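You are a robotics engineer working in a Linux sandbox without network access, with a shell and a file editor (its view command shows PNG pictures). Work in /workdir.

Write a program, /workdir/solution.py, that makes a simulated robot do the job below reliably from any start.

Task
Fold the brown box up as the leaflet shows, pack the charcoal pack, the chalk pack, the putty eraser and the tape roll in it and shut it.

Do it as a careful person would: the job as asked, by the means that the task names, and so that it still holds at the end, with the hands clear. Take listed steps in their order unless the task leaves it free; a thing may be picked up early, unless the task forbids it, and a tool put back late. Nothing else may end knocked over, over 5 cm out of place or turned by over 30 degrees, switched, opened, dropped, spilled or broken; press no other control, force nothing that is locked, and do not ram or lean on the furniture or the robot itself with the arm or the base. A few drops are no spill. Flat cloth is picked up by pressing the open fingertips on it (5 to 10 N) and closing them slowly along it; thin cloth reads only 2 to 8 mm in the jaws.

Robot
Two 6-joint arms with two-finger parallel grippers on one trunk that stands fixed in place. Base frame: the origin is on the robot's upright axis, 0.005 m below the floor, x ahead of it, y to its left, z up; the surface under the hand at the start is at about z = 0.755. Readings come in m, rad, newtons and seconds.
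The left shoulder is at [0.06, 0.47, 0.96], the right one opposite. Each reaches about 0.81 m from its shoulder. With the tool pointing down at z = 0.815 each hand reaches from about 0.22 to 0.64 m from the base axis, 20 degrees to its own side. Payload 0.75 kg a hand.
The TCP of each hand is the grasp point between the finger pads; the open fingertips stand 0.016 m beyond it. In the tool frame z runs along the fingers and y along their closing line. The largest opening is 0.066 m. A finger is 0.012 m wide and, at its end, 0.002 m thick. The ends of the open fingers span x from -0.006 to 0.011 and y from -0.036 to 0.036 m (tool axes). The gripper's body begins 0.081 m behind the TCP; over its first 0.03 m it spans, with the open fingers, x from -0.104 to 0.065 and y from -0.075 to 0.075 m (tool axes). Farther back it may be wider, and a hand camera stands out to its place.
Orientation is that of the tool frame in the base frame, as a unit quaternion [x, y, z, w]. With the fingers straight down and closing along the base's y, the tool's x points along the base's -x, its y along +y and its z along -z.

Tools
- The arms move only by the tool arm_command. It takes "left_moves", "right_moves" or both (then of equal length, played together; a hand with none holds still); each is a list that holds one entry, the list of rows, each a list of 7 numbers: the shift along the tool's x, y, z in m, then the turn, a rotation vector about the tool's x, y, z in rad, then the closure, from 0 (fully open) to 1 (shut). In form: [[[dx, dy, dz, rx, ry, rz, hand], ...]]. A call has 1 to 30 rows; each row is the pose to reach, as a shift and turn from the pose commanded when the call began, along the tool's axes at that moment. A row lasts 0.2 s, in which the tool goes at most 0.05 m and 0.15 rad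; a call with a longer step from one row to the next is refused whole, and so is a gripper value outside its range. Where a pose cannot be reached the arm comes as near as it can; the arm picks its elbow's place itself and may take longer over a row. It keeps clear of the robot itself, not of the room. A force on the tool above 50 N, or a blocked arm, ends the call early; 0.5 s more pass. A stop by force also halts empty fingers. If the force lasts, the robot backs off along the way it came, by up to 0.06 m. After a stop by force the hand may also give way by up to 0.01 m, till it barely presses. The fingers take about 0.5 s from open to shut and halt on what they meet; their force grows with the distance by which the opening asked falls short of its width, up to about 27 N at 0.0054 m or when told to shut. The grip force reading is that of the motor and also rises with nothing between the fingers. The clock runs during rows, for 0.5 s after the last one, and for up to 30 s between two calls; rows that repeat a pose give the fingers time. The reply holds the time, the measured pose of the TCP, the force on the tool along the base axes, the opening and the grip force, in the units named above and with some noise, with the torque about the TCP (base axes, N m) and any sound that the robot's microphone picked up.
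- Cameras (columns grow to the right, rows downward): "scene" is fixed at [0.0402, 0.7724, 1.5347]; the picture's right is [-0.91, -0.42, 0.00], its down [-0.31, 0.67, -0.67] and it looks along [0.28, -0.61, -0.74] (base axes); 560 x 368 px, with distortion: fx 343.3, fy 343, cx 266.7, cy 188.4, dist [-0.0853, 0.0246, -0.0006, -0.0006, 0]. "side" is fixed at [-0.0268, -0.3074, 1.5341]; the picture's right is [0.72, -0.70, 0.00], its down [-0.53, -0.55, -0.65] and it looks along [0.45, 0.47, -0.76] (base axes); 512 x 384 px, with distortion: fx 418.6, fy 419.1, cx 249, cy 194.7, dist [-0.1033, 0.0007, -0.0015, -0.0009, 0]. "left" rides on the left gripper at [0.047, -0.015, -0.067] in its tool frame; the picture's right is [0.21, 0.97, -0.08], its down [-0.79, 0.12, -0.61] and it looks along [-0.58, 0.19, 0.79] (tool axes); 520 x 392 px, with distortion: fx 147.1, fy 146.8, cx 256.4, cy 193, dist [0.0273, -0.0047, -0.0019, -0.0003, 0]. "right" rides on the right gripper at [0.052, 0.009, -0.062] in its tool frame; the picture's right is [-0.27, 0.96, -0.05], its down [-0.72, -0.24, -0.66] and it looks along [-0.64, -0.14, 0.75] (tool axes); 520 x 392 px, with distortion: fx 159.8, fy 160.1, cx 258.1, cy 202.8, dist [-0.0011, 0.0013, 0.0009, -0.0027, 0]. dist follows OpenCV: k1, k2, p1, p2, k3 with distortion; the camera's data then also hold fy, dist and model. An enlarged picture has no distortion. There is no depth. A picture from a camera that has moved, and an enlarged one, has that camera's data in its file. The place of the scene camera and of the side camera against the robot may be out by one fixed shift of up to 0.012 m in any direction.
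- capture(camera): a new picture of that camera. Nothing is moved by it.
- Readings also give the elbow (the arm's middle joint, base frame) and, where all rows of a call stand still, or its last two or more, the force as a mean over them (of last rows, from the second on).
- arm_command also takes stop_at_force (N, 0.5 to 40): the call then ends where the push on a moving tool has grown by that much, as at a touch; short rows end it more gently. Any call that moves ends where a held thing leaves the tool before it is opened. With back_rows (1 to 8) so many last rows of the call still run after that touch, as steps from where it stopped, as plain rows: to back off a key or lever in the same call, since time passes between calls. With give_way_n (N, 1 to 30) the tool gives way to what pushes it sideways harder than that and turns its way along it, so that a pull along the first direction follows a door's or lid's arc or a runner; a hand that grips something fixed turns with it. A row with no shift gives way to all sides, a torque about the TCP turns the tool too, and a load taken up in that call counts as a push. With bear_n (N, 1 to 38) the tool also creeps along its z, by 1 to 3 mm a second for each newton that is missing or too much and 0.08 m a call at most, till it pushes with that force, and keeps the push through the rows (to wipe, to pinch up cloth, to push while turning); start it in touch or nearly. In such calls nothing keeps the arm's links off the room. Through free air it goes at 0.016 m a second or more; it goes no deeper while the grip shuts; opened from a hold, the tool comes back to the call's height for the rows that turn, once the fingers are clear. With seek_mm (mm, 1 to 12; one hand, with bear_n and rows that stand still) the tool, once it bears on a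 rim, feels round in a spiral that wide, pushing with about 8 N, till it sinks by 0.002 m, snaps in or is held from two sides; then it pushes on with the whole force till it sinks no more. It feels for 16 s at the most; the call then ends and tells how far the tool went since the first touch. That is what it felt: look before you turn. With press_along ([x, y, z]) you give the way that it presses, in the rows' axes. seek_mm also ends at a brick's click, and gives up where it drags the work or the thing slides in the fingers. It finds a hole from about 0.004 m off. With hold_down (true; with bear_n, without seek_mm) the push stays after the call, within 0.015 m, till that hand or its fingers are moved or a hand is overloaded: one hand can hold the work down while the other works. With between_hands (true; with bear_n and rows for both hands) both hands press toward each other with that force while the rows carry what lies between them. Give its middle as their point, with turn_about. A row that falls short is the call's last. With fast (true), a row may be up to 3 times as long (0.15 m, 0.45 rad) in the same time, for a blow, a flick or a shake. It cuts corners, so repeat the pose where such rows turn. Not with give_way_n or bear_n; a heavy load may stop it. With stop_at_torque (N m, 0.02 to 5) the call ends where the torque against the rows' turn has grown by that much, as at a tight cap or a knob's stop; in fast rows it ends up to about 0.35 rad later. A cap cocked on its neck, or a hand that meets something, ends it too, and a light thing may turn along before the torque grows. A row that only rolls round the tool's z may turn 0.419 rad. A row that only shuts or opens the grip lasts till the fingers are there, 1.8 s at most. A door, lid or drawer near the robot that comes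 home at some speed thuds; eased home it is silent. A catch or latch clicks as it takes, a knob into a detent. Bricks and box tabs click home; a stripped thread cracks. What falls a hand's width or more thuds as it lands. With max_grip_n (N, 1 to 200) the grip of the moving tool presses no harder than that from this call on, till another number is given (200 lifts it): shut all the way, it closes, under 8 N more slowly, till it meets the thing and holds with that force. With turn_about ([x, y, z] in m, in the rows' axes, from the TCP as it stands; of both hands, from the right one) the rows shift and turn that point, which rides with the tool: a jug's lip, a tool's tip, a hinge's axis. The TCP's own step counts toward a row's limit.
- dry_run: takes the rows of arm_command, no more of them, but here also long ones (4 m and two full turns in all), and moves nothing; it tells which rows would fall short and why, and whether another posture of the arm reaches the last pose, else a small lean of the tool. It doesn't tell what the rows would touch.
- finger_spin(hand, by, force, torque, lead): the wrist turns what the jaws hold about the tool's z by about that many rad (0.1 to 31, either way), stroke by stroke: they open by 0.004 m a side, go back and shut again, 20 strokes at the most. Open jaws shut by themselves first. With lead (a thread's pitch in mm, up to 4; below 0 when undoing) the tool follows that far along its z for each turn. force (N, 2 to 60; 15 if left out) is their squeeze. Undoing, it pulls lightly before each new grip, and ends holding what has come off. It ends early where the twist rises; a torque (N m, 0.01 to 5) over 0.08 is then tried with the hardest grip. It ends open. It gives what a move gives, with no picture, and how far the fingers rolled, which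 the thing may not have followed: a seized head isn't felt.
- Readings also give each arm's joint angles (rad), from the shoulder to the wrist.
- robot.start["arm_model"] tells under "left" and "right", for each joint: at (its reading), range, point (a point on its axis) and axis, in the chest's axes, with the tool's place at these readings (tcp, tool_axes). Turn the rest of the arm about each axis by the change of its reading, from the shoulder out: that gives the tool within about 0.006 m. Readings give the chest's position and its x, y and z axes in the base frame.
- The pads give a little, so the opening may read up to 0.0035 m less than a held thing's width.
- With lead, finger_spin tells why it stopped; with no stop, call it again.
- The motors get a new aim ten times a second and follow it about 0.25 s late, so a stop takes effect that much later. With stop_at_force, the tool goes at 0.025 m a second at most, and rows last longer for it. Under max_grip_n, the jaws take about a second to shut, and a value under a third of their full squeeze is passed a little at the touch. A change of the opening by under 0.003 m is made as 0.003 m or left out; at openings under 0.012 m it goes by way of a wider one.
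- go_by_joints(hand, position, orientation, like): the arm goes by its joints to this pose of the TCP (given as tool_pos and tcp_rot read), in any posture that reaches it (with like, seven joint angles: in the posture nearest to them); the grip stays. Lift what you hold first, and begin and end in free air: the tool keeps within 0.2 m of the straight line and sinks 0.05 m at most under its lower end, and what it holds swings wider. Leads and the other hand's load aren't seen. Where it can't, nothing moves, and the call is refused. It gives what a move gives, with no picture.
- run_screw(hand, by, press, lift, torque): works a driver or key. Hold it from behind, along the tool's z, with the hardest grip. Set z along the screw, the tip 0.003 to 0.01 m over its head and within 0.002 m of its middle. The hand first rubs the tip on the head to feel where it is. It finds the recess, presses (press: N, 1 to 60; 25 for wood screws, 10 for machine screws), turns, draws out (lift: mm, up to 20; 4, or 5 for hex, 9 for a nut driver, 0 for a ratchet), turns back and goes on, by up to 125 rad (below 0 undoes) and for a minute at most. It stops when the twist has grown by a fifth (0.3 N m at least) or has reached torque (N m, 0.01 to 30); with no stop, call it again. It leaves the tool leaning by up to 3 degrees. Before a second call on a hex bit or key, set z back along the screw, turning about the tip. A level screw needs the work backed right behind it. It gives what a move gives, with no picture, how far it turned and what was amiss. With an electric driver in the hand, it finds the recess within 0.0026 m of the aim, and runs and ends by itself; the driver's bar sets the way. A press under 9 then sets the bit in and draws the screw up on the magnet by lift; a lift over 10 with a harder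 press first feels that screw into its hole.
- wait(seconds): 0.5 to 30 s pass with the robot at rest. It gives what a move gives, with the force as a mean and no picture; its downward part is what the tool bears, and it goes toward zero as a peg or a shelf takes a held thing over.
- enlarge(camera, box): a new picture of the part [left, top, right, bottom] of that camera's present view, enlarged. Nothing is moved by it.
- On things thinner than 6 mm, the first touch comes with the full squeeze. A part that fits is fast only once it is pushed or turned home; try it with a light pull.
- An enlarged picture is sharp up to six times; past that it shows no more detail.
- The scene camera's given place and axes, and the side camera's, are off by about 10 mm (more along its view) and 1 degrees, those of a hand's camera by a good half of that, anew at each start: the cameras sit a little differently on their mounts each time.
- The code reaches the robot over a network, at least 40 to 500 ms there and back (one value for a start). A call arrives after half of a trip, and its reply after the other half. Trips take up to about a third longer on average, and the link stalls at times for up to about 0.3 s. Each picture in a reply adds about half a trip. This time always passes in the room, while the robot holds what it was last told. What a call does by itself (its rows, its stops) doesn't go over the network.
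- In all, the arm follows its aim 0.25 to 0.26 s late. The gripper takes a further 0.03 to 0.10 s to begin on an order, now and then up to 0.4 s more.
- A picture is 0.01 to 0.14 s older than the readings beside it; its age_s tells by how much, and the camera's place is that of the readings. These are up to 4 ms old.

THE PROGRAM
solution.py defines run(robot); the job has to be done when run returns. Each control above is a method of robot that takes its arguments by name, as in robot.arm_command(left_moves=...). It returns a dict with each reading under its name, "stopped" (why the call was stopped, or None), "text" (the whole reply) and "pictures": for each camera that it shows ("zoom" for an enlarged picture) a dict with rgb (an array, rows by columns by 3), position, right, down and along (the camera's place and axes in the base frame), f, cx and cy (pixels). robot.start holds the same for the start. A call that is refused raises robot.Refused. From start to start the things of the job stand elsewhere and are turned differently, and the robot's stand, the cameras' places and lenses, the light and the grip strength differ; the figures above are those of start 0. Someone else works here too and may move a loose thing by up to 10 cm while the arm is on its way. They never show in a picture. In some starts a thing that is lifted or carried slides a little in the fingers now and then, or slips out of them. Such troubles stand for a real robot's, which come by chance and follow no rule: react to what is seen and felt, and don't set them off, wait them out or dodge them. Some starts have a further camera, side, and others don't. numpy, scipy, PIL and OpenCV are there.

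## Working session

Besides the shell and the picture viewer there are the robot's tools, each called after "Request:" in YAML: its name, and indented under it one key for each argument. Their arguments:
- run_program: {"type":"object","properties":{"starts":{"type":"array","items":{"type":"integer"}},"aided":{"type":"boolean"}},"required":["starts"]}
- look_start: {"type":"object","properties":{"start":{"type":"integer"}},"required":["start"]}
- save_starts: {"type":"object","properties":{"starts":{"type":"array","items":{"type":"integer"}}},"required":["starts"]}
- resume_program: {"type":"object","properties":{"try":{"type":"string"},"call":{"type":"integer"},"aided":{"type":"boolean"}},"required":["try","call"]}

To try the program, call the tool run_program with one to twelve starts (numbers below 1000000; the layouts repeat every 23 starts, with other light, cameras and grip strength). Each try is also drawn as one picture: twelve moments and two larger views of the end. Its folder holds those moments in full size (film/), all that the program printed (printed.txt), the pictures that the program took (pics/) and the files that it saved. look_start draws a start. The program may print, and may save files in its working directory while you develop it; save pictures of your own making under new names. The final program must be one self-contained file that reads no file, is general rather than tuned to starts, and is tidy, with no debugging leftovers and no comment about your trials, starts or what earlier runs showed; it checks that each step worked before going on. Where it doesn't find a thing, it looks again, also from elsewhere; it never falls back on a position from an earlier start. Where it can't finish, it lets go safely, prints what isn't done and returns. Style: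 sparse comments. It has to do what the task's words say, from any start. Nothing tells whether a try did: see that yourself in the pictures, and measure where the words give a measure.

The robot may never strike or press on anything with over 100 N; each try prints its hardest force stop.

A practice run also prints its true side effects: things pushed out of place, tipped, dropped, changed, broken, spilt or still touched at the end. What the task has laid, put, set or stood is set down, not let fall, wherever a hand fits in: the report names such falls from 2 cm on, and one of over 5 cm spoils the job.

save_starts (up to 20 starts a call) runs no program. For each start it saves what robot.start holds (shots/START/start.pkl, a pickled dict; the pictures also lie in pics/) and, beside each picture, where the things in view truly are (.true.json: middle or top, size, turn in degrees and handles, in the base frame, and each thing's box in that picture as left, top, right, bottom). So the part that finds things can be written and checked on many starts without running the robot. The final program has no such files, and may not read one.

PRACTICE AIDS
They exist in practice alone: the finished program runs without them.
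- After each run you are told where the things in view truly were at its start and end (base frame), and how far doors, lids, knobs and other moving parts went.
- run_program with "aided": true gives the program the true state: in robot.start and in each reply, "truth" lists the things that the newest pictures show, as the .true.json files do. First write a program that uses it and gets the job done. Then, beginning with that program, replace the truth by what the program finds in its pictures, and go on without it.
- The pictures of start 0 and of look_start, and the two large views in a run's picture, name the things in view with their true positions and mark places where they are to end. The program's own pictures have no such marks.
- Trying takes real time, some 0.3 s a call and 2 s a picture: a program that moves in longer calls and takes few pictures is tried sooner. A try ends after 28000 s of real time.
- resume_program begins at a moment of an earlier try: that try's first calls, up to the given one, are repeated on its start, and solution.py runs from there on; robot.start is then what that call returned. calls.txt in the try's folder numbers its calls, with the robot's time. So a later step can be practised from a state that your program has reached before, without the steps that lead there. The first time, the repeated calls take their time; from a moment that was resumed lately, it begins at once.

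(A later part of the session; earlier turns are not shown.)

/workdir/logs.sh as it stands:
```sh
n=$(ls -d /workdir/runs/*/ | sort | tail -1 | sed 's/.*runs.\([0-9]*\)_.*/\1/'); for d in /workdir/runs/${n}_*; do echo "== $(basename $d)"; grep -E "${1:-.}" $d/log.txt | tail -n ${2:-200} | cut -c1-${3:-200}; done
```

Request:
run_program:
  starts: [7,9,11,12]
  aided: true

```text
start 7: the program ran to its end; ended at 1427 s after 558 calls; force stops 5, the hardest at 50 N; side effects: kit box is still touched; kit box inner is still touched; picture: runs/073_start7/film.png
truly, at the start (base frame, m): brown box middle [0.491, 0.307, 0.761], turned 6.0 degrees; charcoal pack middle [0.591, -0.073, 0.777], turned -95.0 degrees; brown box inside top [0.491, 0.308, 0.763], turned 6.0 degrees; chalk pack middle [0.5, -0.068, 0.777], turned 83.0 degrees; putty eraser middle [0.44, -0.029, 0.776], turned 133.0 degrees; tape roll middle [0.34, -0.014, 0.777], turned -147.0 degrees; brown box left side middle [0.377, 0.295, 0.761], turned to 0.0 degrees (shut 90.0, open 0.0); brown box left front ear middle [0.389, 0.174, 0.761], turned to -0.0 degrees (shut 90.0, open 0.0); brown box front wall middle [0.503, 0.188, 0.761], turned to -0.0 degrees (shut 90.0, open 0.0); brown box wall top middle [0.505, 0.162, 0.761], turned to -0.0 degrees (shut 90.0, open 0.0); brown box inner wall middle [0.508, 0.137, 0.761], turned to 0.0 degrees (shut 90.0, open 0.0); brown box left back ear middle [0.365, 0.413, 0.761], turned to 0.0 degrees (shut 90.0, open 0.0); brown box back wall middle [0.479, 0.425, 0.761], turned to -0.0 degrees (shut 90.0, open 0.0); brown box right side middle [0.604, 0.318, 0.761], turned to 0.0 degrees (shut 90.0, open 0.0); brown box right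 front ear middle [0.616, 0.197, 0.761], turned to -0.0 degrees (shut 90.0, open 0.0); narrow green board middle [0.474, -0.05, 0.764], turned -99.0 degrees
truly, at the end (base frame, m): brown box middle [0.432, 0.249, 0.761], turned 2.0 degrees; charcoal pack middle [0.591, -0.073, 0.777], turned -95.0 degrees; brown box inside top [0.432, 0.251, 0.763], turned 2.0 degrees; chalk pack middle [0.5, -0.068, 0.777], turned 83.0 degrees; putty eraser middle [0.44, -0.029, 0.776], turned 133.0 degrees; tape roll middle [0.34, -0.014, 0.777], turned -147.0 degrees; brown box left front ear middle [0.361, 0.167, 0.79], turned to 116.2 degrees (shut 90.0, open 0.0); brown box wall top middle [0.434, 0.159, 0.809], turned to 7.8 degrees (shut 90.0, open 0.0); brown box inner wall middle [0.434, 0.181, 0.816], turned to 65.6 degrees (shut 90.0, open 0.0); brown box back wall middle [0.428, 0.369, 0.761], turned to 0.0 degrees (shut 90.0, open 0.0); brown box front wall middle [0.435, 0.155, 0.784], turned to 96.3 degrees (shut 90.0, open 0.0); brown box left side middle [0.334, 0.246, 0.783], turned to 72.9 degrees (shut 90.0, open 0.0); brown box left back ear middle [0.33, 0.365, 0.782], turned to -1.0 degrees (shut 90.0, open 0.0); brown box right side middle [0.529, 0.252, 0.783], turned to 74.2 degrees (shut 90.0, open 0.0); brown box right back ear middle [0.526, 0.371, 0.783], turned to -1.1 degrees (shut 90.0, open 0.0); brown box right front ear middle [0.508, 0.173, 0.79], turned to 119.5 degrees (shut 90.0, open 0.0)
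truly, parts that move: brown box left side turns from 90 (shut) to 0 (open) degrees: 0 at the start, 0 to 136.5 on the way, 72.9 at the end; brown box left front ear turns from 90 (shut) to 0 (open) degrees: -0 at the start, -2.9 to 146.1 on the way, 116.2 at the end; brown box front wall turns from 90 (shut) to 0 (open) degrees: -0 at the start, -2.5 to 97.4 on the way, 96.3 at the end; brown box wall top turns from 90 (shut) to 0 (open) degrees: -0 at the start, -0.1 to 14.8 on the way, 7.8 at the end; brown box inner wall turns from 90 (shut) to 0 (open) degrees: 0 at the start, 0 to 112.7 on the way, 65.6 at the end; brown box left back ear turns from 90 (shut) to 0 (open) degrees: 0 at the start, -3 to 0 on the way, -1 at the end; brown box back wall turns from 90 (shut) to 0 (open) degrees: -0 at the start, -1.4 to 1 on the way, 0 at the end; brown box right side turns from 90 (shut) to 0 (open) degrees: 0 at the start, 0 to 138.5 on the way, 74.2 at the end

start 9: the program ran to its end; ended at 1840 s after 834 calls; force stops 0; side effects: none; picture: runs/073_start9/film.png
truly, at the start (base frame, m): brown box middle [0.462, 0.166, 0.754], turned 3.0 degrees; charcoal pack middle [0.569, -0.139, 0.769], turned -82.0 degrees; brown box inside top [0.462, 0.168, 0.756], turned 3.0 degrees; chalk pack middle [0.472, -0.139, 0.77], turned 106.0 degrees; putty eraser middle [0.412, -0.162, 0.769], turned -34.0 degrees; tape roll middle [0.322, -0.158, 0.77], turned 105.0 degrees; narrow green board middle [0.434, -0.158, 0.757], turned -86.0 degrees; red drape middle [0.338, -0.384, 0.771], its own corners [[0.308, -0.364, 0.753], [0.253, -0.426, 0.769], [0.403, -0.451, 0.753], [0.371, -0.299, 0.753]], 28% lying open; brown box inner wall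 middle [0.47, -0.004, 0.754], turned to 0.0 degrees (shut 90.0, open 0.0); brown box left side middle [0.348, 0.161, 0.754], turned to 0.0 degrees (shut 90.0, open 0.0); brown box left front ear middle [0.353, 0.04, 0.754], turned to -0.0 degrees (shut 90.0, open 0.0); brown box wall top middle [0.468, 0.021, 0.754], turned to 0.0 degrees (shut 90.0, open 0.0); wooden tray middle [0.532, -0.415, 0.765], turned -98.0 degrees; brown box front wall middle [0.467, 0.047, 0.754], turned to -0.0 degrees (shut 90.0, open 0.0); brown box left back ear middle [0.343, 0.28, 0.754], turned to 0.0 degrees (shut 90.0, open 0.0); brown box right front ear middle [0.581, 0.05, 0.754], turned to -0.0 degrees (shut 90.0, open 0.0)
truly, at the end (base frame, m): brown box middle [0.388, 0.026, 0.754], turned 4.0 degrees; charcoal pack middle [0.569, -0.139, 0.769], turned -82.0 degrees; brown box inside top [0.387, 0.028, 0.756], turned 4.0 degrees; chalk pack middle [0.354, 0.043, 0.765], turned -176.0 degrees; putty eraser middle [0.421, -0.034, 0.764], turned -175.0 degrees; tape roll middle [0.322, -0.158, 0.77], turned 105.0 degrees; brown box left front ear middle [0.332, -0.072, 0.777], turned to 89.6 degrees (shut 90.0, open 0.0); brown box wall top middle [0.395, -0.067, 0.8], turned to 79.2 degrees (shut 90.0, open 0.0); brown box front wall middle [0.395, -0.07, 0.777], turned to 89.5 degrees (shut 90.0, open 0.0); brown box inner wall middle [0.394, -0.063, 0.778], turned to 99.8 degrees (shut 90.0, open 0.0); narrow green board middle [0.433, -0.158, 0.757], turned -86.0 degrees; brown box right front ear middle [0.458, -0.062, 0.777], turned to 89.6 degrees (shut 90.0, open 0.0); brown box left side middle [0.296, 0.019, 0.777], turned to 88.9 degrees (shut 90.0, open 0.0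); red drape middle [0.338, -0.384, 0.771], its own corners [[0.308, -0.364, 0.753], [0.253, -0.426, 0.769], [0.403, -0.451, 0.753], [0.371, -0.299, 0.753]], 28% lying open; brown box lid flap middle [0.365, 0.323, 0.882], turned to 58.6 degrees (shut 90.0, open 0.0); brown box right side middle [0.479, 0.033, 0.777], turned to 89.3 degrees (shut 90.0, open 0.0)
truly, parts that move: brown box inner wall turns from 90 (shut) to 0 (open) degrees: 0 at the start, 0 to 122.9 on the way, 99.8 at the end; brown box left side turns from 90 (shut) to 0 (open) degrees: 0 at the start, -0.3 to 136.4 on the way, 88.9 at the end; brown box left front ear turns from 90 (shut) to 0 (open) degrees: -0 at the start, -2.7 to 144.4 on the way, 89.6 at the end; brown box wall top turns from 90 (shut) to 0 (open) degrees: 0 at the start, 0 to 86.8 on the way, 79.2 at the end; brown box front wall turns from 90 (shut) to 0 (open) degrees: -0 at the start, -2 to 90.6 on the way, 89.5 at the end; brown box left back ear turns from 90 (shut) to 0 (open) degrees: 0 at the start, -2.9 to 146.2 on the way, 86.3 at the end; brown box right front ear turns from 90 (shut) to 0 (open) degrees: -0 at the start, -3.9 to 145.9 on the way, 89.6 at the end; brown box back wall turns from 90 (shut) to 0 (open) degrees: -0 at the start, -2.3 to 85.7 on the way, 30 at the end

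start 11: the program ran to its end; ended at 1850 s after 780 calls; force stops 0; side effects: none; picture: runs/073_start11/film.png
truly, at the start (base frame, m): brown box middle [0.399, 0.104, 0.749], turned -24.0 degrees; charcoal pack middle [0.547, -0.21, 0.765], turned -135.0 degrees; brown box inside top [0.4, 0.106, 0.75], turned -24.0 degrees; chalk pack middle [0.476, -0.182, 0.763], turned 76.0 degrees; putty eraser middle [0.385, -0.161, 0.764], turned 161.0 degrees; tape roll middle [0.319, -0.154, 0.764], turned 4.0 degrees; narrow green board middle [0.43, -0.184, 0.751], turned -100.0 degrees; brown box left side middle [0.295, 0.151, 0.749], turned to 0.0 degrees (shut 90.0, open 0.0); brown box left front ear middle [0.246, 0.039, 0.749], turned to -0.0 degrees (shut 90.0, open 0.0); brown box inner wall middle [0.33, -0.052, 0.749], turned to 0.0 degrees (shut 90.0, open 0.0); brown box front wall middle [0.351, -0.005, 0.749], turned to -0.0 degrees (shut 90.0, open 0.0); brown box right front ear middle [0.454, -0.053, 0.749], turned to -0.0 degrees (shut 90.0, open 0.0); red drape middle [0.406, -0.385, 0.766], its own corners [[0.373, -0.368, 0.748], [0.326, -0.436, 0.764], [0.482, -0.449, 0.748], [0.429, -0.296, 0.748]], 29% lying open; brown box left back ear middle [0.343, 0.259, 0.749], turned to 0.0 degrees (shut 90.0, open 0.0); brown box wall top middle [0.34, -0.028, 0.749], turned to 0.0 degrees (shut 90.0, open 0.0); brown box back wall middle [0.448, 0.213, 0.749], turned to -0.0 degrees (shut 90.0, open 0.0)
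truly, at the end (base frame, m): brown box middle [0.392, 0.017, 0.749], turned 1.0 degrees; charcoal pack middle [0.421, 0.052, 0.76], turned -101.0 degrees; brown box inside top [0.392, 0.019, 0.75], turned 1.0 degrees; chalk pack middle [0.351, 0.062, 0.758], turned 91.0 degrees; putty eraser middle [0.433, -0.038, 0.759], turned 1.0 degrees; tape roll middle [0.363, -0.03, 0.759], turned 72.0 degrees; red drape middle [0.406, -0.385, 0.766], its own corners [[0.373, -0.368, 0.748], [0.326, -0.436, 0.764], [0.482, -0.449, 0.748], [0.429, -0.296, 0.748]], 29% lying open; brown box left back ear middle [0.324, 0.109, 0.771], turned to 89.4 degrees (shut 90.0, open 0.0); brown box wall top middle [0.394, -0.076, 0.794], turned to 80.5 degrees (shut 90.0, open 0.0); brown box back wall middle [0.39, 0.115, 0.771], turned to 87.3 degrees (shut 90.0, open 0.0); brown box left front ear middle [0.331, -0.077, 0.771], turned to 89.6 degrees (shut 90.0, open 0.0); narrow green board middle [0.43, -0.184, 0.751], turned -100.0 degrees; brown box front wall middle [0.394, -0.079, 0.771], turned to 89.4 degrees (shut 90.0, open 0.0); brown box inner wall middle [0.394, -0.072, 0.773], turned to 98.5 degrees (shut 90.0, open 0.0); brown box lid flap middle [0.394, -0.068, 0.77], turned to 85.3 degrees (shut 90.0, open 0.0); brown box right back ear middle [0.456, 0.112, 0.771], turned to 89.4 degrees (shut 90.0, open 0.0)
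truly, parts that move: brown box left side turns from 90 (shut) to 0 (open) degrees: 0 at the start, -0.1 to 131.4 on the way, 89.4 at the end; brown box left front ear turns from 90 (shut) to 0 (open) degrees: -0 at the start, -2.5 to 143.9 on the way, 89.6 at the end; brown box inner wall turns from 90 (shut) to 0 (open) degrees: 0 at the start, 0 to 126.1 on the way, 98.5 at the end; brown box front wall turns from 90 (shut) to 0 (open) degrees: -0 at the start, -2 to 91 on the way, 89.4 at the end; brown box right front ear turns from 90 (shut) to 0 (open) degrees: -0 at the start, -4.6 to 146.8 on the way, 89.6 at the end; brown box left back ear turns from 90 (shut) to 0 (open) degrees: 0 at the start, -0.6 to 146.8 on the way, 89.4 at the end; brown box wall top turns from 90 (shut) to 0 (open) degrees: 0 at the start, 0 to 92.3 on the way, 80.5 at the end; brown box back wall turns from 90 (shut) to 0 (open) degrees: -0 at the start, -1.8 to 90.5 on the way, 87.3 at the end

start 12: the program ran to its end; ended at 2638 s after 1148 calls; force stops 0; side effects: none; picture: runs/073_start12/film.png
truly, at the start (base frame, m): brown box middle [0.502, 0.234, 0.754], turned 4.0 degrees; charcoal pack middle [0.581, -0.098, 0.769], turned -103.0 degrees; brown box inside top [0.502, 0.236, 0.755], turned 4.0 degrees; chalk pack middle [0.519, -0.069, 0.769], turned -127.0 degrees; putty eraser middle [0.445, -0.04, 0.768], turned -75.0 degrees; tape roll middle [0.379, -0.035, 0.769], turned -174.0 degrees; narrow green board middle [0.476, -0.07, 0.756], turned -101.0 degrees; brown box left front ear middle [0.397, 0.105, 0.754], turned to -0.0 degrees (shut 90.0, open 0.0); brown box left side middle [0.388, 0.226, 0.754], turned to 0.0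 degrees (shut 90.0, open 0.0); red drape middle [0.455, -0.292, 0.771], its own corners [[0.421, -0.278, 0.753], [0.379, -0.348, 0.769], [0.529, -0.347, 0.753], [0.473, -0.202, 0.753]], 29% lying open; brown box front wall middle [0.51, 0.115, 0.754], turned to -0.0 degrees (shut 90.0, open 0.0); brown box wall top middle [0.512, 0.089, 0.754], turned to 0.0 degrees (shut 90.0, open 0.0); brown box inner wall middle [0.514, 0.064, 0.754], turned to 0.0 degrees (shut 90.0, open 0.0); brown box left back ear middle [0.381, 0.345, 0.754], turned to 0.0 degrees (shut 90.0, open 0.0); brown box back wall middle [0.494, 0.353, 0.754], turned to -0.0 degrees (shut 90.0, open 0.0); brown box right front ear middle [0.624, 0.12, 0.754], turned to -0.0 degrees (shut 90.0, open 0.0)
truly, at the end (base frame, m): brown box middle [0.395, 0.137, 0.754], turned -6.0 degrees; charcoal pack middle [0.354, 0.128, 0.764], turned -82.0 degrees; brown box inside top [0.395, 0.139, 0.755], turned -6.0 degrees; chalk pack middle [0.443, 0.104, 0.764], turned -97.0 degrees; putty eraser middle [0.455, 0.197, 0.763], turned -96.0 degrees; tape roll middle [0.398, 0.191, 0.764], turned 57.0 degrees; brown box left lid wing middle [0.334, 0.36, 0.829], turned to 96.5 degrees (shut 90.0, open 0.0); brown box right lid wing middle [0.502, 0.342, 0.829], turned to 97.3 degrees (shut 90.0, open 0.0); brown box lid flap middle [0.428, 0.441, 0.868], turned to 56.1 degrees (shut 90.0, open 0.0); brown box lid middle [0.419, 0.356, 0.812], turned to -2.1 degrees (shut 90.0, open 0.0); brown box left back ear middle [0.339, 0.239, 0.777], turned to 85.6 degrees (shut 90.0, open 0.0); brown box right back ear middle [0.471, 0.224, 0.777], turned to 85.8 degrees (shut 90.0, open 0.0); brown box back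 wall middle [0.408, 0.253, 0.764], turned to 26.7 degrees (shut 90.0, open 0.0); brown box left side middle [0.304, 0.147, 0.776], turned to 88.9 degrees (shut 90.0, open 0.0); brown box right side middle [0.487, 0.127, 0.776], turned to 88.9 degrees (shut 90.0, open 0.0); brown box wall top middle [0.385, 0.044, 0.8], turned to 75.4 degrees (shut 90.0, open 0.0)
truly, parts that move: brown box left front ear turns from 90 (shut) to 0 (open) degrees: -0 at the start, -2.9 to 147.3 on the way, 89.6 at the end; brown box left side turns from 90 (shut) to 0 (open) degrees: 0 at the start, 0 to 136.5 on the way, 88.9 at the end; brown box front wall turns from 90 (shut) to 0 (open) degrees: -0 at the start, -1.8 to 90.7 on the way, 89.6 at the end; brown box wall top turns from 90 (shut) to 0 (open) degrees: 0 at the start, -0.1 to 83.9 on the way, 75.4 at the end; brown box inner wall turns from 90 (shut) to 0 (open) degrees: 0 at the start, 0 to 124.6 on the way, 103.4 at the end; brown box left back ear turns from 90 (shut) to 0 (open) degrees: 0 at the start, -3.1 to 144.9 on the way, 85.6 at the end; brown box back wall turns from 90 (shut) to 0 (open) degrees: -0 at the start, -1.6 to 83.1 on the way, 26.7 at the end; brown box right front ear turns from 90 (shut) to 0 (open) degrees: -0 at the start, -4.2 to 147.2 on the way, 89.6 at the end
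```

```bash
cd /workdir && ./logs.sh 'TROUBLE|END|heard|force on|THINGS' 22 200
```

```text
== 073_start11
#44 THINGS char [549,-214] d3 z-1 -1° | chal [478,-186] d3 z1 0° | putt [386,-163] d2 z0 0° | tape [321,-156] d2 z0 0°
  #403 ! heard: click, click
#608 THINGS char [548,-215] d3 z-1 -1° | chal [478,-186] d2 z1 0° | putt [386,-164] d1 z0 0° | tape [321,-156] d1 z0 0°
#635 THINGS char [420,53] d1 z0 -1° | chal [478,-187] d3 z1 0° | putt [386,-164] d1 z0 0° | tape [320,-157] d2 z0 0°
#663 THINGS char [420,53] d1 z0 -1° | chal [478,-186] d2 z1 0° | putt [430,-38] d0 z1 0° | tape [321,-156] d1 z0 0°
#691 THINGS char [420,53] d1 z0 -1° | chal [350,65] d0 z2 0° | putt [430,-38] d1 z1 0° | tape [321,-156] d1 z0 0°
#716 THINGS char [420,53] d1 z0 -1° | chal [350,66] d1 z2 0° | putt [430,-38] d1 z1 -1° | tape [359,-27] d0 z1 0°
#END lid=94 top=80 w-=97 s-=89 flap=85 inner=98 fe-=90 front=89 w+=98 be-=89 s+=89 back=87 be+=89
== 073_start12
#45 THINGS char [580,-96] d3 z-0 -0° | chal [518,-64] d1 z-0 -0° | putt [444,-36] d1 z1 -0° | tape [378,-31] d1 z-0 0°
  #418 ! heard: click, click
#637 THINGS char [580,-97] d3 z-0 -0° | chal [518,-65] d1 z-0 1° | putt [444,-37] d1 z1 -1° | tape [378,-32] d1 z-0 0°
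#667 THINGS char [581,-97] d3 z-0 -0° | chal [443,107] d1 z1 1° | putt [444,-37] d1 z1 -1° | tape [378,-32] d1 z-0 0°
#669 TROUBLE 17 the charcoal pack is no longer there @ pack:1892 transfer:1866 pick_up:1852
#720 THINGS char [581,-97] d3 z-0 -0° | chal [443,107] d1 z1 1° | putt [444,-37] d1 z1 -1° | tape [378,-32] d1 z-0 0°
#760 THINGS char [581,-98] d4 z-0 -0° | chal [442,107] d2 z1 1° | putt [450,201] d2 z2 1° | tape [378,-32] d1 z-0 0°
#762 TROUBLE 18 the tape roll is no longer there @ pack:1892 transfer:1866 pick_up:1852
#813 THINGS char [581,-97] d3 z-0 -0° | chal [442,107] d2 z1 1° | putt [450,201] d1 z2 1° | tape [378,-32] d1 z-0 0°
#815 TROUBLE 18 the charcoal pack is no longer there @ pack:1892 transfer:1866 pick_up:1852
#866 THINGS char [581,-97] d3 z-0 -0° | chal [442,107] d2 z1 1° | putt [450,201] d2 z2 -0° | tape [378,-32] d0 z-0 0°
#909 THINGS char [352,129] d1 z1 1° | chal [442,107] d2 z1 1° | putt [450,201] d1 z2 2° | tape [378,-32] d1 z-0 0°
#950 THINGS char [352,129] d1 z1 -0° | chal [442,107] d2 z1 1° | putt [453,200] d1 z2 1° | tape [395,194] d0 z1 0°
#978 TROUBLE 20 the box does not look as it should @ shut:1972 dev_look:2197 look:1222
#1012 TROUBLE 20 the box does not look as it should @ shut:1972 dev_look:2197 look:1222
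#1046 TROUBLE 20 the box does not look as it should @ shut:1972 dev_look:2197 look:1222
#1080 TROUBLE 20 the box does not look as it should @ shut:1972 dev_look:2197 look:1222
#1114 TROUBLE 20 the box does not look as it should @ shut:1972 dev_look:2197 look:1222
#1148 TROUBLE 20 the box does not look as it should @ shut:1972 dev_look:2197 look:1222
#END GAVE UP the box does not look as it should
== 073_start7
#45 THINGS char [589,-74] d2 z-1 0° | chal [499,-67] d3 z-1 0° | putt [438,-29] d2 z-0 0° | tape [338,-13] d2 z-1 0°
  #378 ! stopped in row 7 (left hand): the force on the tool passed its limit at 50 N (the readings are from after the stop) (hand on the other arm); the commanded pose is now the measured one
#378 TROUBLE 7 stopped in row 7 (left hand): the force on the tool passed its limit at 50 N (the readings are from after the stop) (hand on the other arm); the commanded pose is now the measured one @
  #414 ! stopped in row 8 (right hand): the force on the tool passed its limit at 50 N (the readings are from after the stop); the commanded pose is now the measured one
#414 TROUBLE 7 stopped in row 8 (right hand): the force on the tool passed its limit at 50 N (the readings are from after the stop); the commanded pose is now the measured one @ lock_front:1598 tuck_i
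#439 TROUBLE 7 the hands are in each other's way @ lock_front:1595 choose_both:1002
  #481 ! stopped in row 8 (right hand): the force on the tool passed its limit at 50 N (the readings are from after the stop); the commanded pose is now the measured one
#481 TROUBLE 7 stopped in row 8 (right hand): the force on the tool passed its limit at 50 N (the readings are from after the stop); the commanded pose is now the measured one @ lock_front:1598 tuck_i
  #520 ! stopped in row 9 (right hand): the force on the tool passed its limit at 50 N (the readings are from after the stop); the commanded pose is now the measured one
#520 TROUBLE 7 stopped in row 9 (right hand): the force on the tool passed its limit at 50 N (the readings are from after the stop); the commanded pose is now the measured one @ lock_front:1598 tuck_i
  #558 ! stopped in row 9 (right hand): the force on the tool passed its limit at 50 N (the readings are from after the stop); the commanded pose is now the measured one
#558 TROUBLE 7 stopped in row 9 (right hand): the force on the tool passed its limit at 50 N (the readings are from after the stop); the commanded pose is now the measured one @ lock_front:1598 tuck_i
#END GAVE UP stopped in row 9 (right hand): the force on the tool passed its limit at 50 N (the readings are from after the stop); the commanded pose is now the measured one
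== 073_start9
#44 THINGS char [572,-140] d4 z0 -1° | chal [474,-140] d3 z-1 0° | putt [413,-163] d2 z0 2° | tape [323,-159] d2 z-1 0°
  #399 ! heard: click, click
#603 THINGS char [572,-139] d3 z0 0° | chal [474,-139] d3 z-1 0° | putt [414,-163] d2 z0 1° | tape [323,-159] d1 z-1 0°
#605 TROUBLE 16 the charcoal pack is no longer there @ pack:1892 transfer:1866 pick_up:1852
#628 THINGS char [572,-139] d3 z0 0° | chal [474,-138] d3 z-1 0° | putt [413,-163] d1 z0 0° | tape [323,-159] d1 z-1 0°
#654 THINGS char [572,-139] d3 z0 -1° | chal [356,42] d2 z0 0° | putt [413,-163] d1 z0 -2° | tape [323,-159] d1 z-1 0°
#656 TROUBLE 17 the tape roll is no longer there @ pack:1892 transfer:1866 pick_up:1852
#679 THINGS char [572,-140] d3 z0 0° | chal [356,42] d2 z0 0° | putt [413,-163] d1 z0 -2° | tape [323,-159] d1 z-1 0°
#707 THINGS char [572,-140] d3 z0 0° | chal [356,42] d1 z0 0° | putt [423,-36] d2 z1 -5° | tape [323,-159] d1 z-1 0°
#709 TROUBLE 18 the charcoal pack is no longer there @ pack:1892 transfer:1866 pick_up:1852
#732 THINGS char [572,-140] d3 z0 -1° | chal [356,42] d1 z0 0° | putt [423,-36] d2 z1 -5° | tape [323,-159] d1 z-1 0°
#734 TROUBLE 18 the tape roll is no longer there @ pack:1892 transfer:1866 pick_up:1852
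#757 THINGS char [572,-140] d3 z0 -1° | chal [356,42] d1 z0 0° | putt [423,-36] d2 z1 -5° | tape [323,-159] d1 z-1 0°
#759 TROUBLE 18 the charcoal pack is no longer there @ pack:1892 transfer:1866 pick_up:1852
#782 THINGS char [572,-139] d3 z0 0° | chal [356,42] d1 z0 0° | putt [423,-36] d2 z1 -5° | tape [323,-159] d1 z-1 0°
#784 TROUBLE 18 the tape roll is no longer there @ pack:1892 transfer:1866 pick_up:1852
#807 THINGS char [572,-140] d3 z0 0° | chal [356,42] d1 z0 0° | putt [423,-36] d2 z1 -5° | tape [323,-159] d1 z-1 0°
#809 TROUBLE 18 the charcoal pack is no longer there @ pack:1892 transfer:1866 pick_up:1852
#832 THINGS char [572,-140] d3 z0 -1° | chal [356,42] d1 z0 0° | putt [423,-36] d2 z1 2° | tape [323,-159] d1 z-1 0°
#834 TROUBLE 18 the tape roll is no longer there @ pack:1892 transfer:1866 pick_up:1852
#END GAVE UP the tape roll is no longer there
```

```bash
cd /workdir && cat src/job.py
```

```text
class Folder(Watcher):
    def __init__(self, robot):
        super().__init__(robot)
        self.keeps = 0.59

    def dwell(self, seconds):
        self.rig.take(self.rig.robot.wait(seconds=seconds))

    def carry(self, goal, lift=0):
        """Slides the box, held in the left hand, to a better place."""
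        start, grip = self.box.T, inv(self.box.T) @ raised(self.left.goal, lift)
        P = apply(inv(start), placed(self.box.frames()[EDGE_PANEL], EDGE_POINT))[::4]
        needed, path = min(self.board_distance(apply(start, P)), 15 * MM), []
        for s in np.linspace(0, 1, 7)[1:]:
            T = blend(start, goal, s)
            while self.board_distance(apply(T, P)) < needed:
                T[1, 3] += 3 * MM
            path.append(T @ grip)
        self.rig.move(self.left, path, step=8 * MM)
        self.box = Box(goal, self.box.angles)

    def roll_up(self, name, roll, push, lift=0):
        """Turns the left hand, and with it the clamped panel, about the crease, and lets go."""
        arm, rig, C, T = self.left, self.rig, self.box.crease(name), self.left.goal

        def turned(angle, height):
            return raised(turn_about(C[:3, 3], C[:3, 1] * angle * DEG) @ T, height)

        rig.move(arm, [turned(a, lift * min(a / 30, 1)) for a in range(5, roll + 1, 5)], step=5 * MM, push=push, rest=12)
        rig.move(arm, [turned(roll - 18, lift / 2)], step=5 * MM, push=push)
        rig.move(arm, [turned(roll - 20, 2)], 52 * MM, rest=1)
        rig.move(arm, [turned(0, 8), turned(0, 75)])

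    def pry(self, name):
        """Lifts a flat side by its back ear, gripped edge to edge. With the outer fingertip against the ear, the inner one is over the slit."""
        arm, rig, angle = self.left, self.rig, max(self.box.angles[name], 0) * DEG
        gap = 40.2 * math.cos(angle) - 2.3 * math.sin(angle) + self.chance.uniform(-0.5, 0.3)
        options = [(cost + (55 - roll) / 60, (s, roll)) for cost, s in stances(name, [112], (0, 6, -6)) for roll in (55, 45, 35, 25)]
        here, there = self.box, Box(self.station(FRONT_STATION))
        s, roll = self.choose(arm, options, lambda o: [o[0].at(box, 0, z, t, gap) for box, z, t in (
            (here, 60, -3), (here, 2, -3), (there, 2, 0), (there, 2, o[1] / 2), (there, 6, o[1]))])
        self.approach(arm, s.at(here, 0.5, 1.5, -2.6, gap), (gap + 16) * MM)
        rig.move(arm, [arm.goal], push=-4 * EZ, rest=1)
        rig.move(arm, [arm.goal], gap * MM, rest=3, max_grip_n=200)
        rig.move(arm, [s.at(here, 3, -1.5, 0, gap)], step=1 * MM, push=-4 * EZ)
        rig.move(arm, [arm.goal], push=-11 * EZ, rest=1)
        rig.move(arm, [arm.goal], (gap - 9) * MM, push=-11 * EZ, rest=3)
        if abs(arm.opening / MM - gap + 2) > 2.5:
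            rig.move(arm, [raised(arm.goal, 60)], 50 * MM)
            return 0
        self.carry(there.T, 1)
        self.roll_up(name, roll, -2 * EZ, 2)
        return roll

    def lever(self, name):
        """Raises a lifted side further: one fingertip pins the crease, the other clamps the cut edge."""
        arm, rig, press = self.left, self.rig, -12 * EZ
        x, _, z = apply(inv(self.box.crease(name)), self.box.point(name, name[1] * 136.5, 0)) / MM
        gap = 7 - x + min(z / 6, 3)
        options = [(cost + (50 - roll) / 40, (s, roll)) for cost, s in stances(name, (0, 35, -35, 70, -70)) for roll in (50, 40, 30)]
        s, roll = self.choose(arm, options, lambda o: [o[0].at(self.box, 2, z, t, gap) for z, t in ((60, 0), (2, 0), (2, o[1] / 2), (12, o[1]))])
        self.approach(arm, s.at(self.box, 2, 1.5, -1, gap), gap * MM)
        rig.move(arm, [arm.goal], push=press, rest=1)
        rig.move(arm, [s.at(self.box, 1, 1.5, -1, gap - 9)], (gap - 24) * MM, push=press, rest=3, max_grip_n=9)
        self.roll_up(name, roll, press)
        return self.box.angles[name] + roll

    def bend_over(self, name):
        """Takes a half-raised side between the fingers and bends it well past upright, as it springs back."""
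        arm, rig = self.left, self.rig
        options = [(cost + abs(lean - 15) / 30, (s, lean)) for cost, s in stances(name, (0, 35, -35, 70, -70))
                   for lean in (5, 10, 15, 20) if self.box.angles[name] + lean > 60]
        found = next(self.ranked(arm, options, lambda o: [o[0].at(self.box, 2, z, -o[1], 42) for z in (70, 12)]
                                 + [o[0].gripping(self.box, 16, a) for a in (100, 134)], 30 * MM), None)
        if found is None:
            return self.lever(name)
        s, lean = found
        self.approach(arm, s.at(self.box, 2, 14, -lean, 42), 42 * MM)
        x = 1.5 - 11 * math.tan((lean + 2) * DEG)
        gaps = np.array([30, 24, 18, 14, 10, 6, 3, 0])
        rig.move(arm, [s.at(self.box, x, 11, -lean, max(g, 3)) for g in gaps], gaps * MM, step=2 * MM, rest=2, max_grip_n=22)
        rig.move(arm, [s.gripping(self.box, 11.5, 85)], step=5 * MM)
        self.box = self.box.bent({name: 85})
        self.carry(self.station(FRONT_STATION))
        rig.move(arm, [s.gripping(self.box, 11.5, a, 5) for a in (100, 115, 125, 135)], step=5 * MM)
        self.dwell(10)
        rig.move(arm, [s.gripping(self.box, 11.5, a, 0) for a in (120, 100, 86)], step=5 * MM)
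        self.let_go(arm, 36)
        return 135

    def raise_side(self, name):
        for _ in range(12):
            reached = self.pry(name) if self.box.angles[name] < 12 else self.bend_over(name)
            self.look({name: (max(self.keeps * reached, self.box.angles[name]), 14)})
            if reached == 135 and self.box.angles[name] > 66:
                return
        raise Trouble('a side does not stay up')

    def ridge_holds(self, places, height=47):
        """The side of the shut fingers lies on the doubled front wall; their tips would slide off it."""
        return [(cost + abs(roll + 58) / 60, s.at(self.box, 22, height - 15 * math.tan((66 + roll) * DEG), roll, 0))
                for cost, s in stances('front', places, (0, 12, -12, 24, -24)) for roll in (-45, -52, -58, -66)]

    def flat_holds(self, side):
        arm = self.right
        holds = [(abs(turn) / 900 + abs(swing) / 300, self.leaning(arm, p, turn, least, rot(EZ * swing * DEG) @ self.toward_shoulder(arm, p)))
                 for p in [self.at(side * u, -182, 1.5) for u in (70, 35, 0, -35)]
                 for least in (0, 15, 30, 45) for turn in (0, 70, -70, 140, -140) for swing in (0, 40, -40)]
        return [(cost + 1 + T[2, 2], T) for cost, T in holds]

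    def steady(self, holds, options, poses_of, box=None):
        """Picks one of the options for the left hand, and has the right one hold the box down out of its way."""
        self.park(self.left)
        self.park(self.right)
        option, T = self.choose_both(self.left, options, poses_of, holds, lambda T: [T, raised(T, 50)], box=box)
        self.press_on(self.right, [(0, T)])
        return option

    def press_on(self, arm, holds, force=10):
        T = self.choose(arm, holds, lambda T: [T], 0, Box(self.box.T))
        self.approach(arm, T, 0)
        self.rig.move(arm, [T], push=-force * EZ, rest=1)

    def withdraw(self, arm):
        self.rise(arm, 50)
        self.park(arm)

    def turn_ear(self, name):
        arm, rig, side = self.left, self.rig, name[1]
        end = side * (1 if name[0] == 'back ear' else -1)
        first, most = self.box.angles[name], min(86 / self.keeps, 155)

        def held(angle, flip, tilt, lift=0):
            T = endwise(self.box, name, side * (8 + lift), end, 35, angle, flip)
            tip, closing = apply(T, TIP), T[:3, 1]
            return turn_about(tip, 0.7 * np.cross(closing, closing * [1, 1, 0])) @ turn_about(tip, closing * tilt * DEG) @ T

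        sweep = np.linspace(first, most, 16)
        grip = self.steady(self.flat_holds(-side) if name[0] == 'front ear' else self.ridge_holds((-30, -60)),
                           [(abs(tilt) / 40, (flip, tilt)) for flip in (1, -1) for tilt in (0, 10, -10, 20, -20)],
                           lambda g: [held(first, *g, 50)] + [held(a, *g) for a in sweep[::3]])
        self.approach(arm, held(first, *grip), 24 * MM, 45, 18)
        rig.move(arm, [arm.goal], 0, rest=4, max_grip_n=11)
        rig.move(arm, [held(a, *grip) for a in sweep])
        self.dwell(10)
        rest = most * self.keeps
        rig.move(arm, [held(a, *grip) for a in np.linspace(most, rest + 3, 7)])
        rig.move(arm, [arm.goal], 22 * MM, rest=2)
        self.rise(arm, 55)
        self.withdraw(self.right)
        self.confirm(name, 76, {name: (rest, 20)})

    def grasp(self, arm, T):
        self.approach(arm, T, 30 * MM, 65, 38)
        self.rig.move(arm, [T], 0, rest=4, max_grip_n=22)
        if not 1 * MM < arm.opening < 13 * MM:
            raise Trouble('a wall of the box is not in the fingers')

    def open_upward(self, arm, gap):
        """Takes the push off first, and keeps the lower fingertip of a leaning hand from meeting the table."""
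        self.rig.move(arm, [raised(arm.goal, 3)])
        self.rig.move(arm, [raised(arm.goal, abs((gap - arm.opening) * arm.goal[2, 1]) / 2 / MM + 1)], gap, step=3 * MM, rest=2, max_grip_n=22)

    def let_go(self, arm, gap=30):
        self.rig.move(arm, [arm.goal], gap * MM, rest=2)
        self.rise(arm)

    def bring_to(self, wish, tolerance=25 * MM):
        """Takes the box by a raised side and slides it to where the next step is within reach."""
        here, there = self.box, Box(self.station(wish), self.box.angles)
        move = inv(here.T) @ there.T
        if np.linalg.norm(move[:3, 3]) + 0.1 * abs(move[0, 1]) < tolerance:
            return
        options = [(cost + side / 5, s) for side in (-1, 1) for cost, s in stances(('side', side), (30, 0, 60, -30, -60))]
        self.park(self.right)
        s = self.choose(self.left, options, lambda s: [s.gripping(box, r, 89, 0) for box in (here, there) for r in (85, 22)], 30 * MM, Box(here.T))
        self.grasp(self.left, s.gripping(here, 22, here.angles[s.name], 0))
        self.carry(there.T)
        self.let_go(self.left)
        self.look({})

    def raise_front(self):
        """The left hand lifts the box by its near side, the right one gets under the front wall and pushes it up."""
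        arm, rig, side = self.right, self.rig, ('side', -1)
        arc = [(-108, 4), (-84, 4), (-77, 17), (-62, 39), (-44, 54), (-24, 63), (-8, 64), (5, 63)]

        def path(option):
            s, rolls = option
            poses = [s.at(self.box, x, z, np.interp(x, (-88, 0), rolls), 0) for x, z in arc]
            return [raised(poses[0], 50)] + poses

        options = [(abs(tilt) / 100 + abs(along + 76) / 200 + abs(a + 45) / 100 + abs(b + 45) / 100, (Stance('front', along, flip, tilt), (a, b)))
                   for along in (-74, -50) for flip in (1, -1) for tilt in (0, 12, -12, 24, -24)
                   for a, b in ((-45, -45), (-35, -45), (-35, -58), (-30, -70))]
        self.park(self.left)
        poses = path(self.choose(arm, options, path, 0))
        s = self.choose(self.left, stances(side, (20, 45, 70)), lambda s: [s.gripping(self.box, r, 85) for r in (80, 22)], 26 * MM,
                        beside=[arm.solve(T) for T in poses])
        self.approach(arm, poses[1], 0)
        self.grasp(self.left, s.gripping(self.box, 22, self.box.angles[side], 0))
        upright = s.gripping(self.box, 22, 88, 3)
        rig.move(self.left, [upright, raised(upright, 28)], step=5 * MM)
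        rig.move(arm, poses[2:3], step=5 * MM)
        rig.move(self.left, [upright], step=5 * MM, push=-3 * EZ)
        rig.move(arm, poses[3:], step=5 * MM, push=self.way(0, 2, 0))
        self.dwell(10)
        rig.move(arm, poses[:4:-1] + [backed(poses[5], 45)], step=5 * MM)
        self.park(arm)
        self.let_go(self.left)
        self.confirm('front', 43, {'front': (52, 10), 'top': (5, 5), 'inner': (1, 3)})

    def curled(self, angles):
        return self.box.bent(dict(zip(('front', 'top', 'inner'), angles)))

    def crease_inner(self):
        """Bends the inner wall on its own crease; only pushed, it would give at the wall's top instead."""
        arm, rig = self.left, self.rig
        rest = np.array([self.box.angles[k] for k in ('front', 'top', 'inner')])
        front, top = min(rest[0], 30), rest[1] + 11

        def path(option):
            s, most = option
            stages = [rest + [0, 0, max(70 - rest.sum(), 0)], (front + 8, top, 50), (front, top, 75), (front, top, most - front - top)]
            poses = [s.gripping(self.curled(a), 11, a[2], 6 * (a[2] > 45)) for a in stages]
            return [backed(poses[0], 48)] + poses

        options = [(cost + (148 - most) / 20, (s, most)) for cost, s in stances('inner', (0, 15, -15)) for most in (148, 143, 138, 133)]
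        s, most = self.choose(arm, options, path, 10 * MM, box=self.curled((0, 0, 0)))
        poses = path((s, most))
        self.travel(arm, poses[0], 36 * MM)
        rig.settle(arm, 1.5 * MM)
        rig.move(arm, poses[1:2], step=5 * MM)
        rig.move(arm, poses[1:2], 0, rest=5, max_grip_n=22)
        rig.move(arm, poses[2:], step=5 * MM, push=-5 * EZ)
        rig.settle(arm, 2 * MM)
        self.dwell(10)
        inner = self.keeps * (most - front - top)
        rig.move(arm, [s.gripping(self.curled((*rest[:2], inner)), 11, inner, 0)], step=5 * MM)
        rig.move(arm, [arm.goal], 30 * MM, rest=2)
        rig.move(arm, [backed(arm.goal, 50)])
        self.confirm('inner', 44, {'front': (rest[0] - 2, 5), 'top': (rest[1], 3), 'inner': (inner, 12)})

    def sink(self, arm, least, most):
        """Pushes down harder and harder till the hand has got to its goal."""
        for force in range(least, most + 1, 3):
            if arm.error()[2] < -3 * MM:
                self.rig.move(arm, [arm.goal], push=-force * EZ, rest=1)

    def on_inner(self, angles, radius):
        """x and z, across the front crease, of a spot on the inner wall's outer face."""
        return apply(inv(self.box.crease('front')), self.curled(angles).point('inner', 0, -148.5 - radius, -1.5))[::2] / MM

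    def tucking(self, option):
        """Poses and gaps by which the lower finger pushes the front wall upright and the upper one folds the inner wall over the ears."""
        s, last = option
        front, top, inner = (self.box.angles[k] for k in ('front', 'top', 'inner'))
        gaps = [65] * 5
        poses = [s.at(self.box, -27 * math.cos(a * DEG) - 1.5, 27 * math.sin(a * DEG), -55, 65, -1) for a in (front - 12, front + 10, 75, 91)]
        for angle in np.linspace(inner, 132 - top, 6):
            x, z = self.on_inner((90, top, angle), 26)
            roll = min(-math.atan2(z - 27, x + 1.5) / DEG, last)
            gaps.append((x + 1.5) / math.cos(roll * DEG))
            poses.append(s.at(self.box, x, z, roll, gaps[-1]))
        return [backed(poses[0], 60)] + poses, np.array(gaps) * MM

    def tuck_inner(self, option):
        arm, rig = self.right, self.rig
        poses, gaps = self.tucking(option)
        self.travel(arm, poses[0], gaps[0])
        rig.move(arm, poses[1:2])
        rig.settle(arm, 2 * MM)
        rig.move(arm, poses[2:6], gaps[2:6], step=4 * MM, push=self.way(0, 1.5, 0), max_grip_n=12)
        rig.move(arm, poses[6:], gaps[6:], step=2 * MM, push=-6 * EZ, rest=1)
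        self.sink(arm, 9, 15 if option[1] > -40 else 9)
        self.rise(self.left, 70)
        tip = apply(inv(self.box.crease('front')) @ arm.tool, TIP - EY * option[0].flip * arm.opening / 2)
        self.box = Box(pose(None, self.way(0, tip[0] + HALF_CARD)) @ self.box.T, self.curled((90, 18, 114)).angles)

    def pinching(self, option):
        s, roll = option
        arc = [self.on_inner((90, 20, inner), 37) for inner in (100, 112, 122, 130)]
        return [s.at(self.box, x, z, roll, x + 6) for x, z in arc] + [s.at(self.box, 9, 17, 8, 10)], [(x + 6) * MM for x, _ in arc]

    def pinch_front(self, option):
        """Takes the doubled wall over from the right hand. Rolling inward draws the inner wall down, which bends the wall's top."""
        arm, right, rig = self.left, self.right, self.rig
        poses, gaps = self.pinching(option)
        self.approach(arm, poses[0], gaps[0], 45, 10)
        rig.move(arm, poses[1:4], gaps[1:], step=3 * MM, push=-2 * EZ)
        self.sink(arm, 5, 11)
        for force, roll in zip((9, 15, 22, 200), np.linspace(option[1], 8, 4)):
            gap = max(arm.opening / MM - 5, 10)
            rig.move(arm, [option[0].at(self.box, gap - 1.5, 17, roll, gap)], 2 * MM, step=2 * MM, push=-3 * EZ, rest=3, max_grip_n=force)
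            if force == 9:
                self.open_upward(right, right.gap + 12 * MM)
                rig.move(right, [backed(right.goal, 60)])
            if arm.opening < 10.3 * MM:
                break
        if not 6 * MM < arm.opening < 16 * MM:
            raise Trouble('the inner wall does not go down')
        rig.move(arm, [arm.goal], push=-4 * EZ, rest=1, max_grip_n=6 if arm.opening < 10.5 * MM else 11)

    def lock_front(self):
        """The right hand folds the inner wall over the ears, the left one pinches it flat, the right one presses the tabs home."""
        arm, right, rig = self.left, self.right, self.rig
        self.park(arm)
        options = [(cost - last / 30, (s, last)) for cost, s in stances('front', (-72, -55), (0, 8, -8, 16, -16)) for last in (-32, -37, -42, -47)]
        pinch, tuck = self.choose_both(arm, [(cost + (roll + 14) / 15, (s, roll)) for cost, s in stances('front', (40, 56, 72), (0, 10, 20, -10)) for roll in (-14, -7, 0)],
                                       lambda o: self.pinching(o)[0], options, lambda o: self.tucking(o)[0], box=self.curled((90, 57, 123)))
        self.press_on(arm, [(abs(turn) / 900, self.leaning(arm, self.at(-20, 40, 1.5), turn)) for turn in (0, 90, -90)], 20)
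        self.tuck_inner(tuck)
        rig.heard = ''
        self.pinch_front(pinch)
        self.box = self.curled((90, 57, 123))
        if 'click' not in rig.heard:
            ridges = [(cost, T) for cost, T in self.ridge_holds((-55, -70), 52) if self.can_push(right, T, 42 * self.way(0, 0.2, -1))]
            ridge = self.choose(right, ridges, lambda T: [raised(T, 40), T], 0)
            self.approach(right, raised(ridge, 8), 0, 30, 4)
            for force in range(12, 61, 6):
                push = force * self.way(0, 0.2, -1)
                if 'click' in rig.heard or np.linalg.norm(right.force) > 40 or right.error()[2] > 15 * MM or not self.can_push(right, ridge, push):
                    break
                rig.move(right, [ridge], step=3 * MM, push=push, rest=2)
            if 'click' in rig.heard:
                rig.move(arm, [arm.goal], 24 * MM, rest=3)
            rig.move(right, [ridge], push=-10 * EZ)
        self.withdraw(right)
        rig.move(arm, [pinch[0].at(self.box, 40, 20, 0, 60)], 60 * MM, step=3 * MM, rest=2)
        self.rise(arm, 70)
        if 'click' not in rig.heard:
            self.look({'front': (55, 12), 'top': (40, 15), 'inner': (70, 12)})
            raise Trouble('the tabs of the front wall did not click')
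        self.box = self.box.bent({(name, side): 89 for name in ('side', 'front ear') for side in (-1, 1)})
        self.look({'front': (89.5, 1), 'top': (88, 2), 'inner': (91, 2)})

    def raise_back(self):
        """Tips the box over its back crease by the front wall, so that the table bends the back wall up."""
        arm, rig = self.left, self.rig

        def tipped(s, box, angle):
            C = box.crease('back')
            return raised(turn_about(C[:3, 3], -C[:3, 1] * angle * DEG) @ s.gripping(box, 16, 90, min(angle / 3, 6)) @ pose(None, s.flip * 3.5 * MM * EY), 3)

        here = self.box
        options = [(cost + abs(y - LID_STATION[1]) * 8 + (88 - most) / 30, (s, there, most)) for y in LID_STATION[1] + np.array([0, 0.04, 0.08, 0.13])
                   for there in [Box(self.station((LID_STATION[0], y)), here.angles)] for cost, s in stances('front', [0], (0, 10, -10)) for most in (88, 78, 68)]
        s, there, most = self.choose(arm, options, lambda o: [raised(tipped(o[0], here, 0), 60)] + [tipped(o[0], o[1], a) for a in np.linspace(0, o[2], 5)],
                                     20 * MM, Box(here.T))
        self.grasp(arm, raised(tipped(s, here, 0), -3))
        self.carry(there.T)
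        rig.move(arm, [tipped(s, there, a) for a in np.linspace(0, most, 12)], max_grip_n=200)
        self.dwell(10)
        rig.move(arm, [tipped(s, there, a) for a in np.linspace(most, 0, 12)])
        rig.move(arm, [raised(arm.goal, -4)], step=2 * MM, push=-2 * EZ)
        self.let_go(arm)
        self.confirm('back', 14, {'back': (self.keeps * most - 20, 9), 'lid': (0, 3)}, ['base', 'back'])

    def pinch(self, T, gap=30, short=32):
        """Slides the left hand's fingers over a panel's edge and shuts them."""
        arm, rig = self.left, self.rig
        self.travel(arm, backed(T, short), gap * MM)
        rig.settle(arm, 1.5 * MM)
        rig.move(arm, [T], step=4 * MM)
        rig.settle(arm, 1.5 * MM)
        rig.move(arm, [T], 0, rest=5, max_grip_n=22)
        if not 1 * MM < arm.opening < 8 * MM:
            raise Trouble('a panel of the box is not in the fingers')

    def unpinch(self):
        self.rig.move(self.left, [self.left.goal], 26 * MM, rest=2)
        self.rig.move(self.left, [backed(self.left.goal, 35)])

    def start_wing(self, name):
        """Takes a flat wing by its end while the lid stands in the air, and turns it up."""
        def path(option):
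            s, lead = option
            poses = [s.gripping(self.box, 22, self.box.angles[name], lead)] + [s.gripping(self.box, 22, a, 6) for a in (45, 70, 90, 105)]
            return [backed(poses[0], 36)] + poses

        options = [(abs(tilt - 75) / 100 + lead / 50, (Stance(name, 60, flip, tilt * name[1]), lead))
                   for flip in (1, -1) for tilt in (85, 75, 65, 55) for lead in (0, 12, 24)]
        poses = path(self.steady(self.ridge_holds((-30, -60)), options, path))
        self.pinch(poses[1], 30, 36)
        self.rig.move(self.left, poses[2:], step=5 * MM)
        self.dwell(5)
        self.rig.move(self.left, [poses[3]], step=5 * MM)
        self.unpinch()
        self.withdraw(self.right)
        self.confirm(name, 40, {'back': (self.box.angles['back'], 4), name: (self.keeps * 107, 14)})

    def fold_wing(self, name, most=162):
        """Lays the lid on the table and bends a wing far over, as it springs back."""
        arm, rig, flat = self.left, self.rig, self.box.bent({'back': 0, 'lid': 0})

        def path(option):
            s, lead, last = option
            first = s.gripping(self.box, 24, self.box.angles[name], lead)
            return ([backed(first, 32), first, s.gripping(self.box, 24, 80)] + [s.gripping(flat, 24, a, 6) for a in (95, 112, last - 6)]
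                    + [s.gripping(flat, 24, a, last - a) for a in np.linspace(last - 6, most, 4)[1:]])

        options = [(cost + abs(lead - 10) / 60 + (136 - last) / 20, (s, lead, last))
                   for cost, s in stances(name, (20, 50, -10), (0, 10, -10, 20, -20)) for lead in (0, 10, 20, 30) for last in (136, 130)]
        option = self.choose(arm, options, path, 10 * MM, flat.bent({name: 0}))
        poses = path(option)
        self.pinch(poses[1])
        rig.move(arm, poses[2:6], step=5 * MM, push=-2 * EZ)
        rig.move(arm, poses[6:], step=3 * MM, push=-12 * EZ, rest=1, max_grip_n=12)
        self.dwell(10)
        rest = self.keeps * most
        rig.move(arm, [poses[5], poses[4], option[0].gripping(self.box.bent({'back': self.box.angles['back'] - 1}), 24, rest + 2, 0)], step=5 * MM)
        self.unpinch()
        self.confirm(name, 86, {'back': (self.box.angles['back'], 4), name: (rest, 8)})

    def fold_flap(self):
        """The flap is bent only a little past square: its spring is what will hold the lid shut."""
        back, lid, flap = (self.box.angles[k] for k in ('back', 'lid', 'flap'))

        def path(option):
            s, lead = option
            poses = [s.gripping(self.box.bent({'back': min(back, 36 + share * (back - 36)), 'lid': share * lid}), 22, angle, lag)
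                     for angle, lag, share in ((flap, lead, 1), (56, 6, 0.5), (80, 6, 0.2), (98, 6, 0))]
            return [backed(poses[0], 32)] + poses

        options = [(cost + abs(lead - 10) / 60, (s, lead)) for cost, s in stances('flap', (0, 30, -30)) for lead in (0, 10, 20, 30)]
        poses = path(self.choose(self.left, options, path, 10 * MM, self.box.bent({'back': min(back, 36), 'lid': 0})))
        self.pinch(poses[1])
        self.rig.move(self.left, poses[2:], step=5 * MM)
        self.dwell(5)
        self.rig.move(self.left, poses[3:1:-1], step=5 * MM)
        self.unpinch()
        self.confirm('flap', 46, {'back': (back, 4), 'lid': (lid / 2, 1 + abs(lid) / 3), 'flap': (self.keeps * 100, 12)})
```

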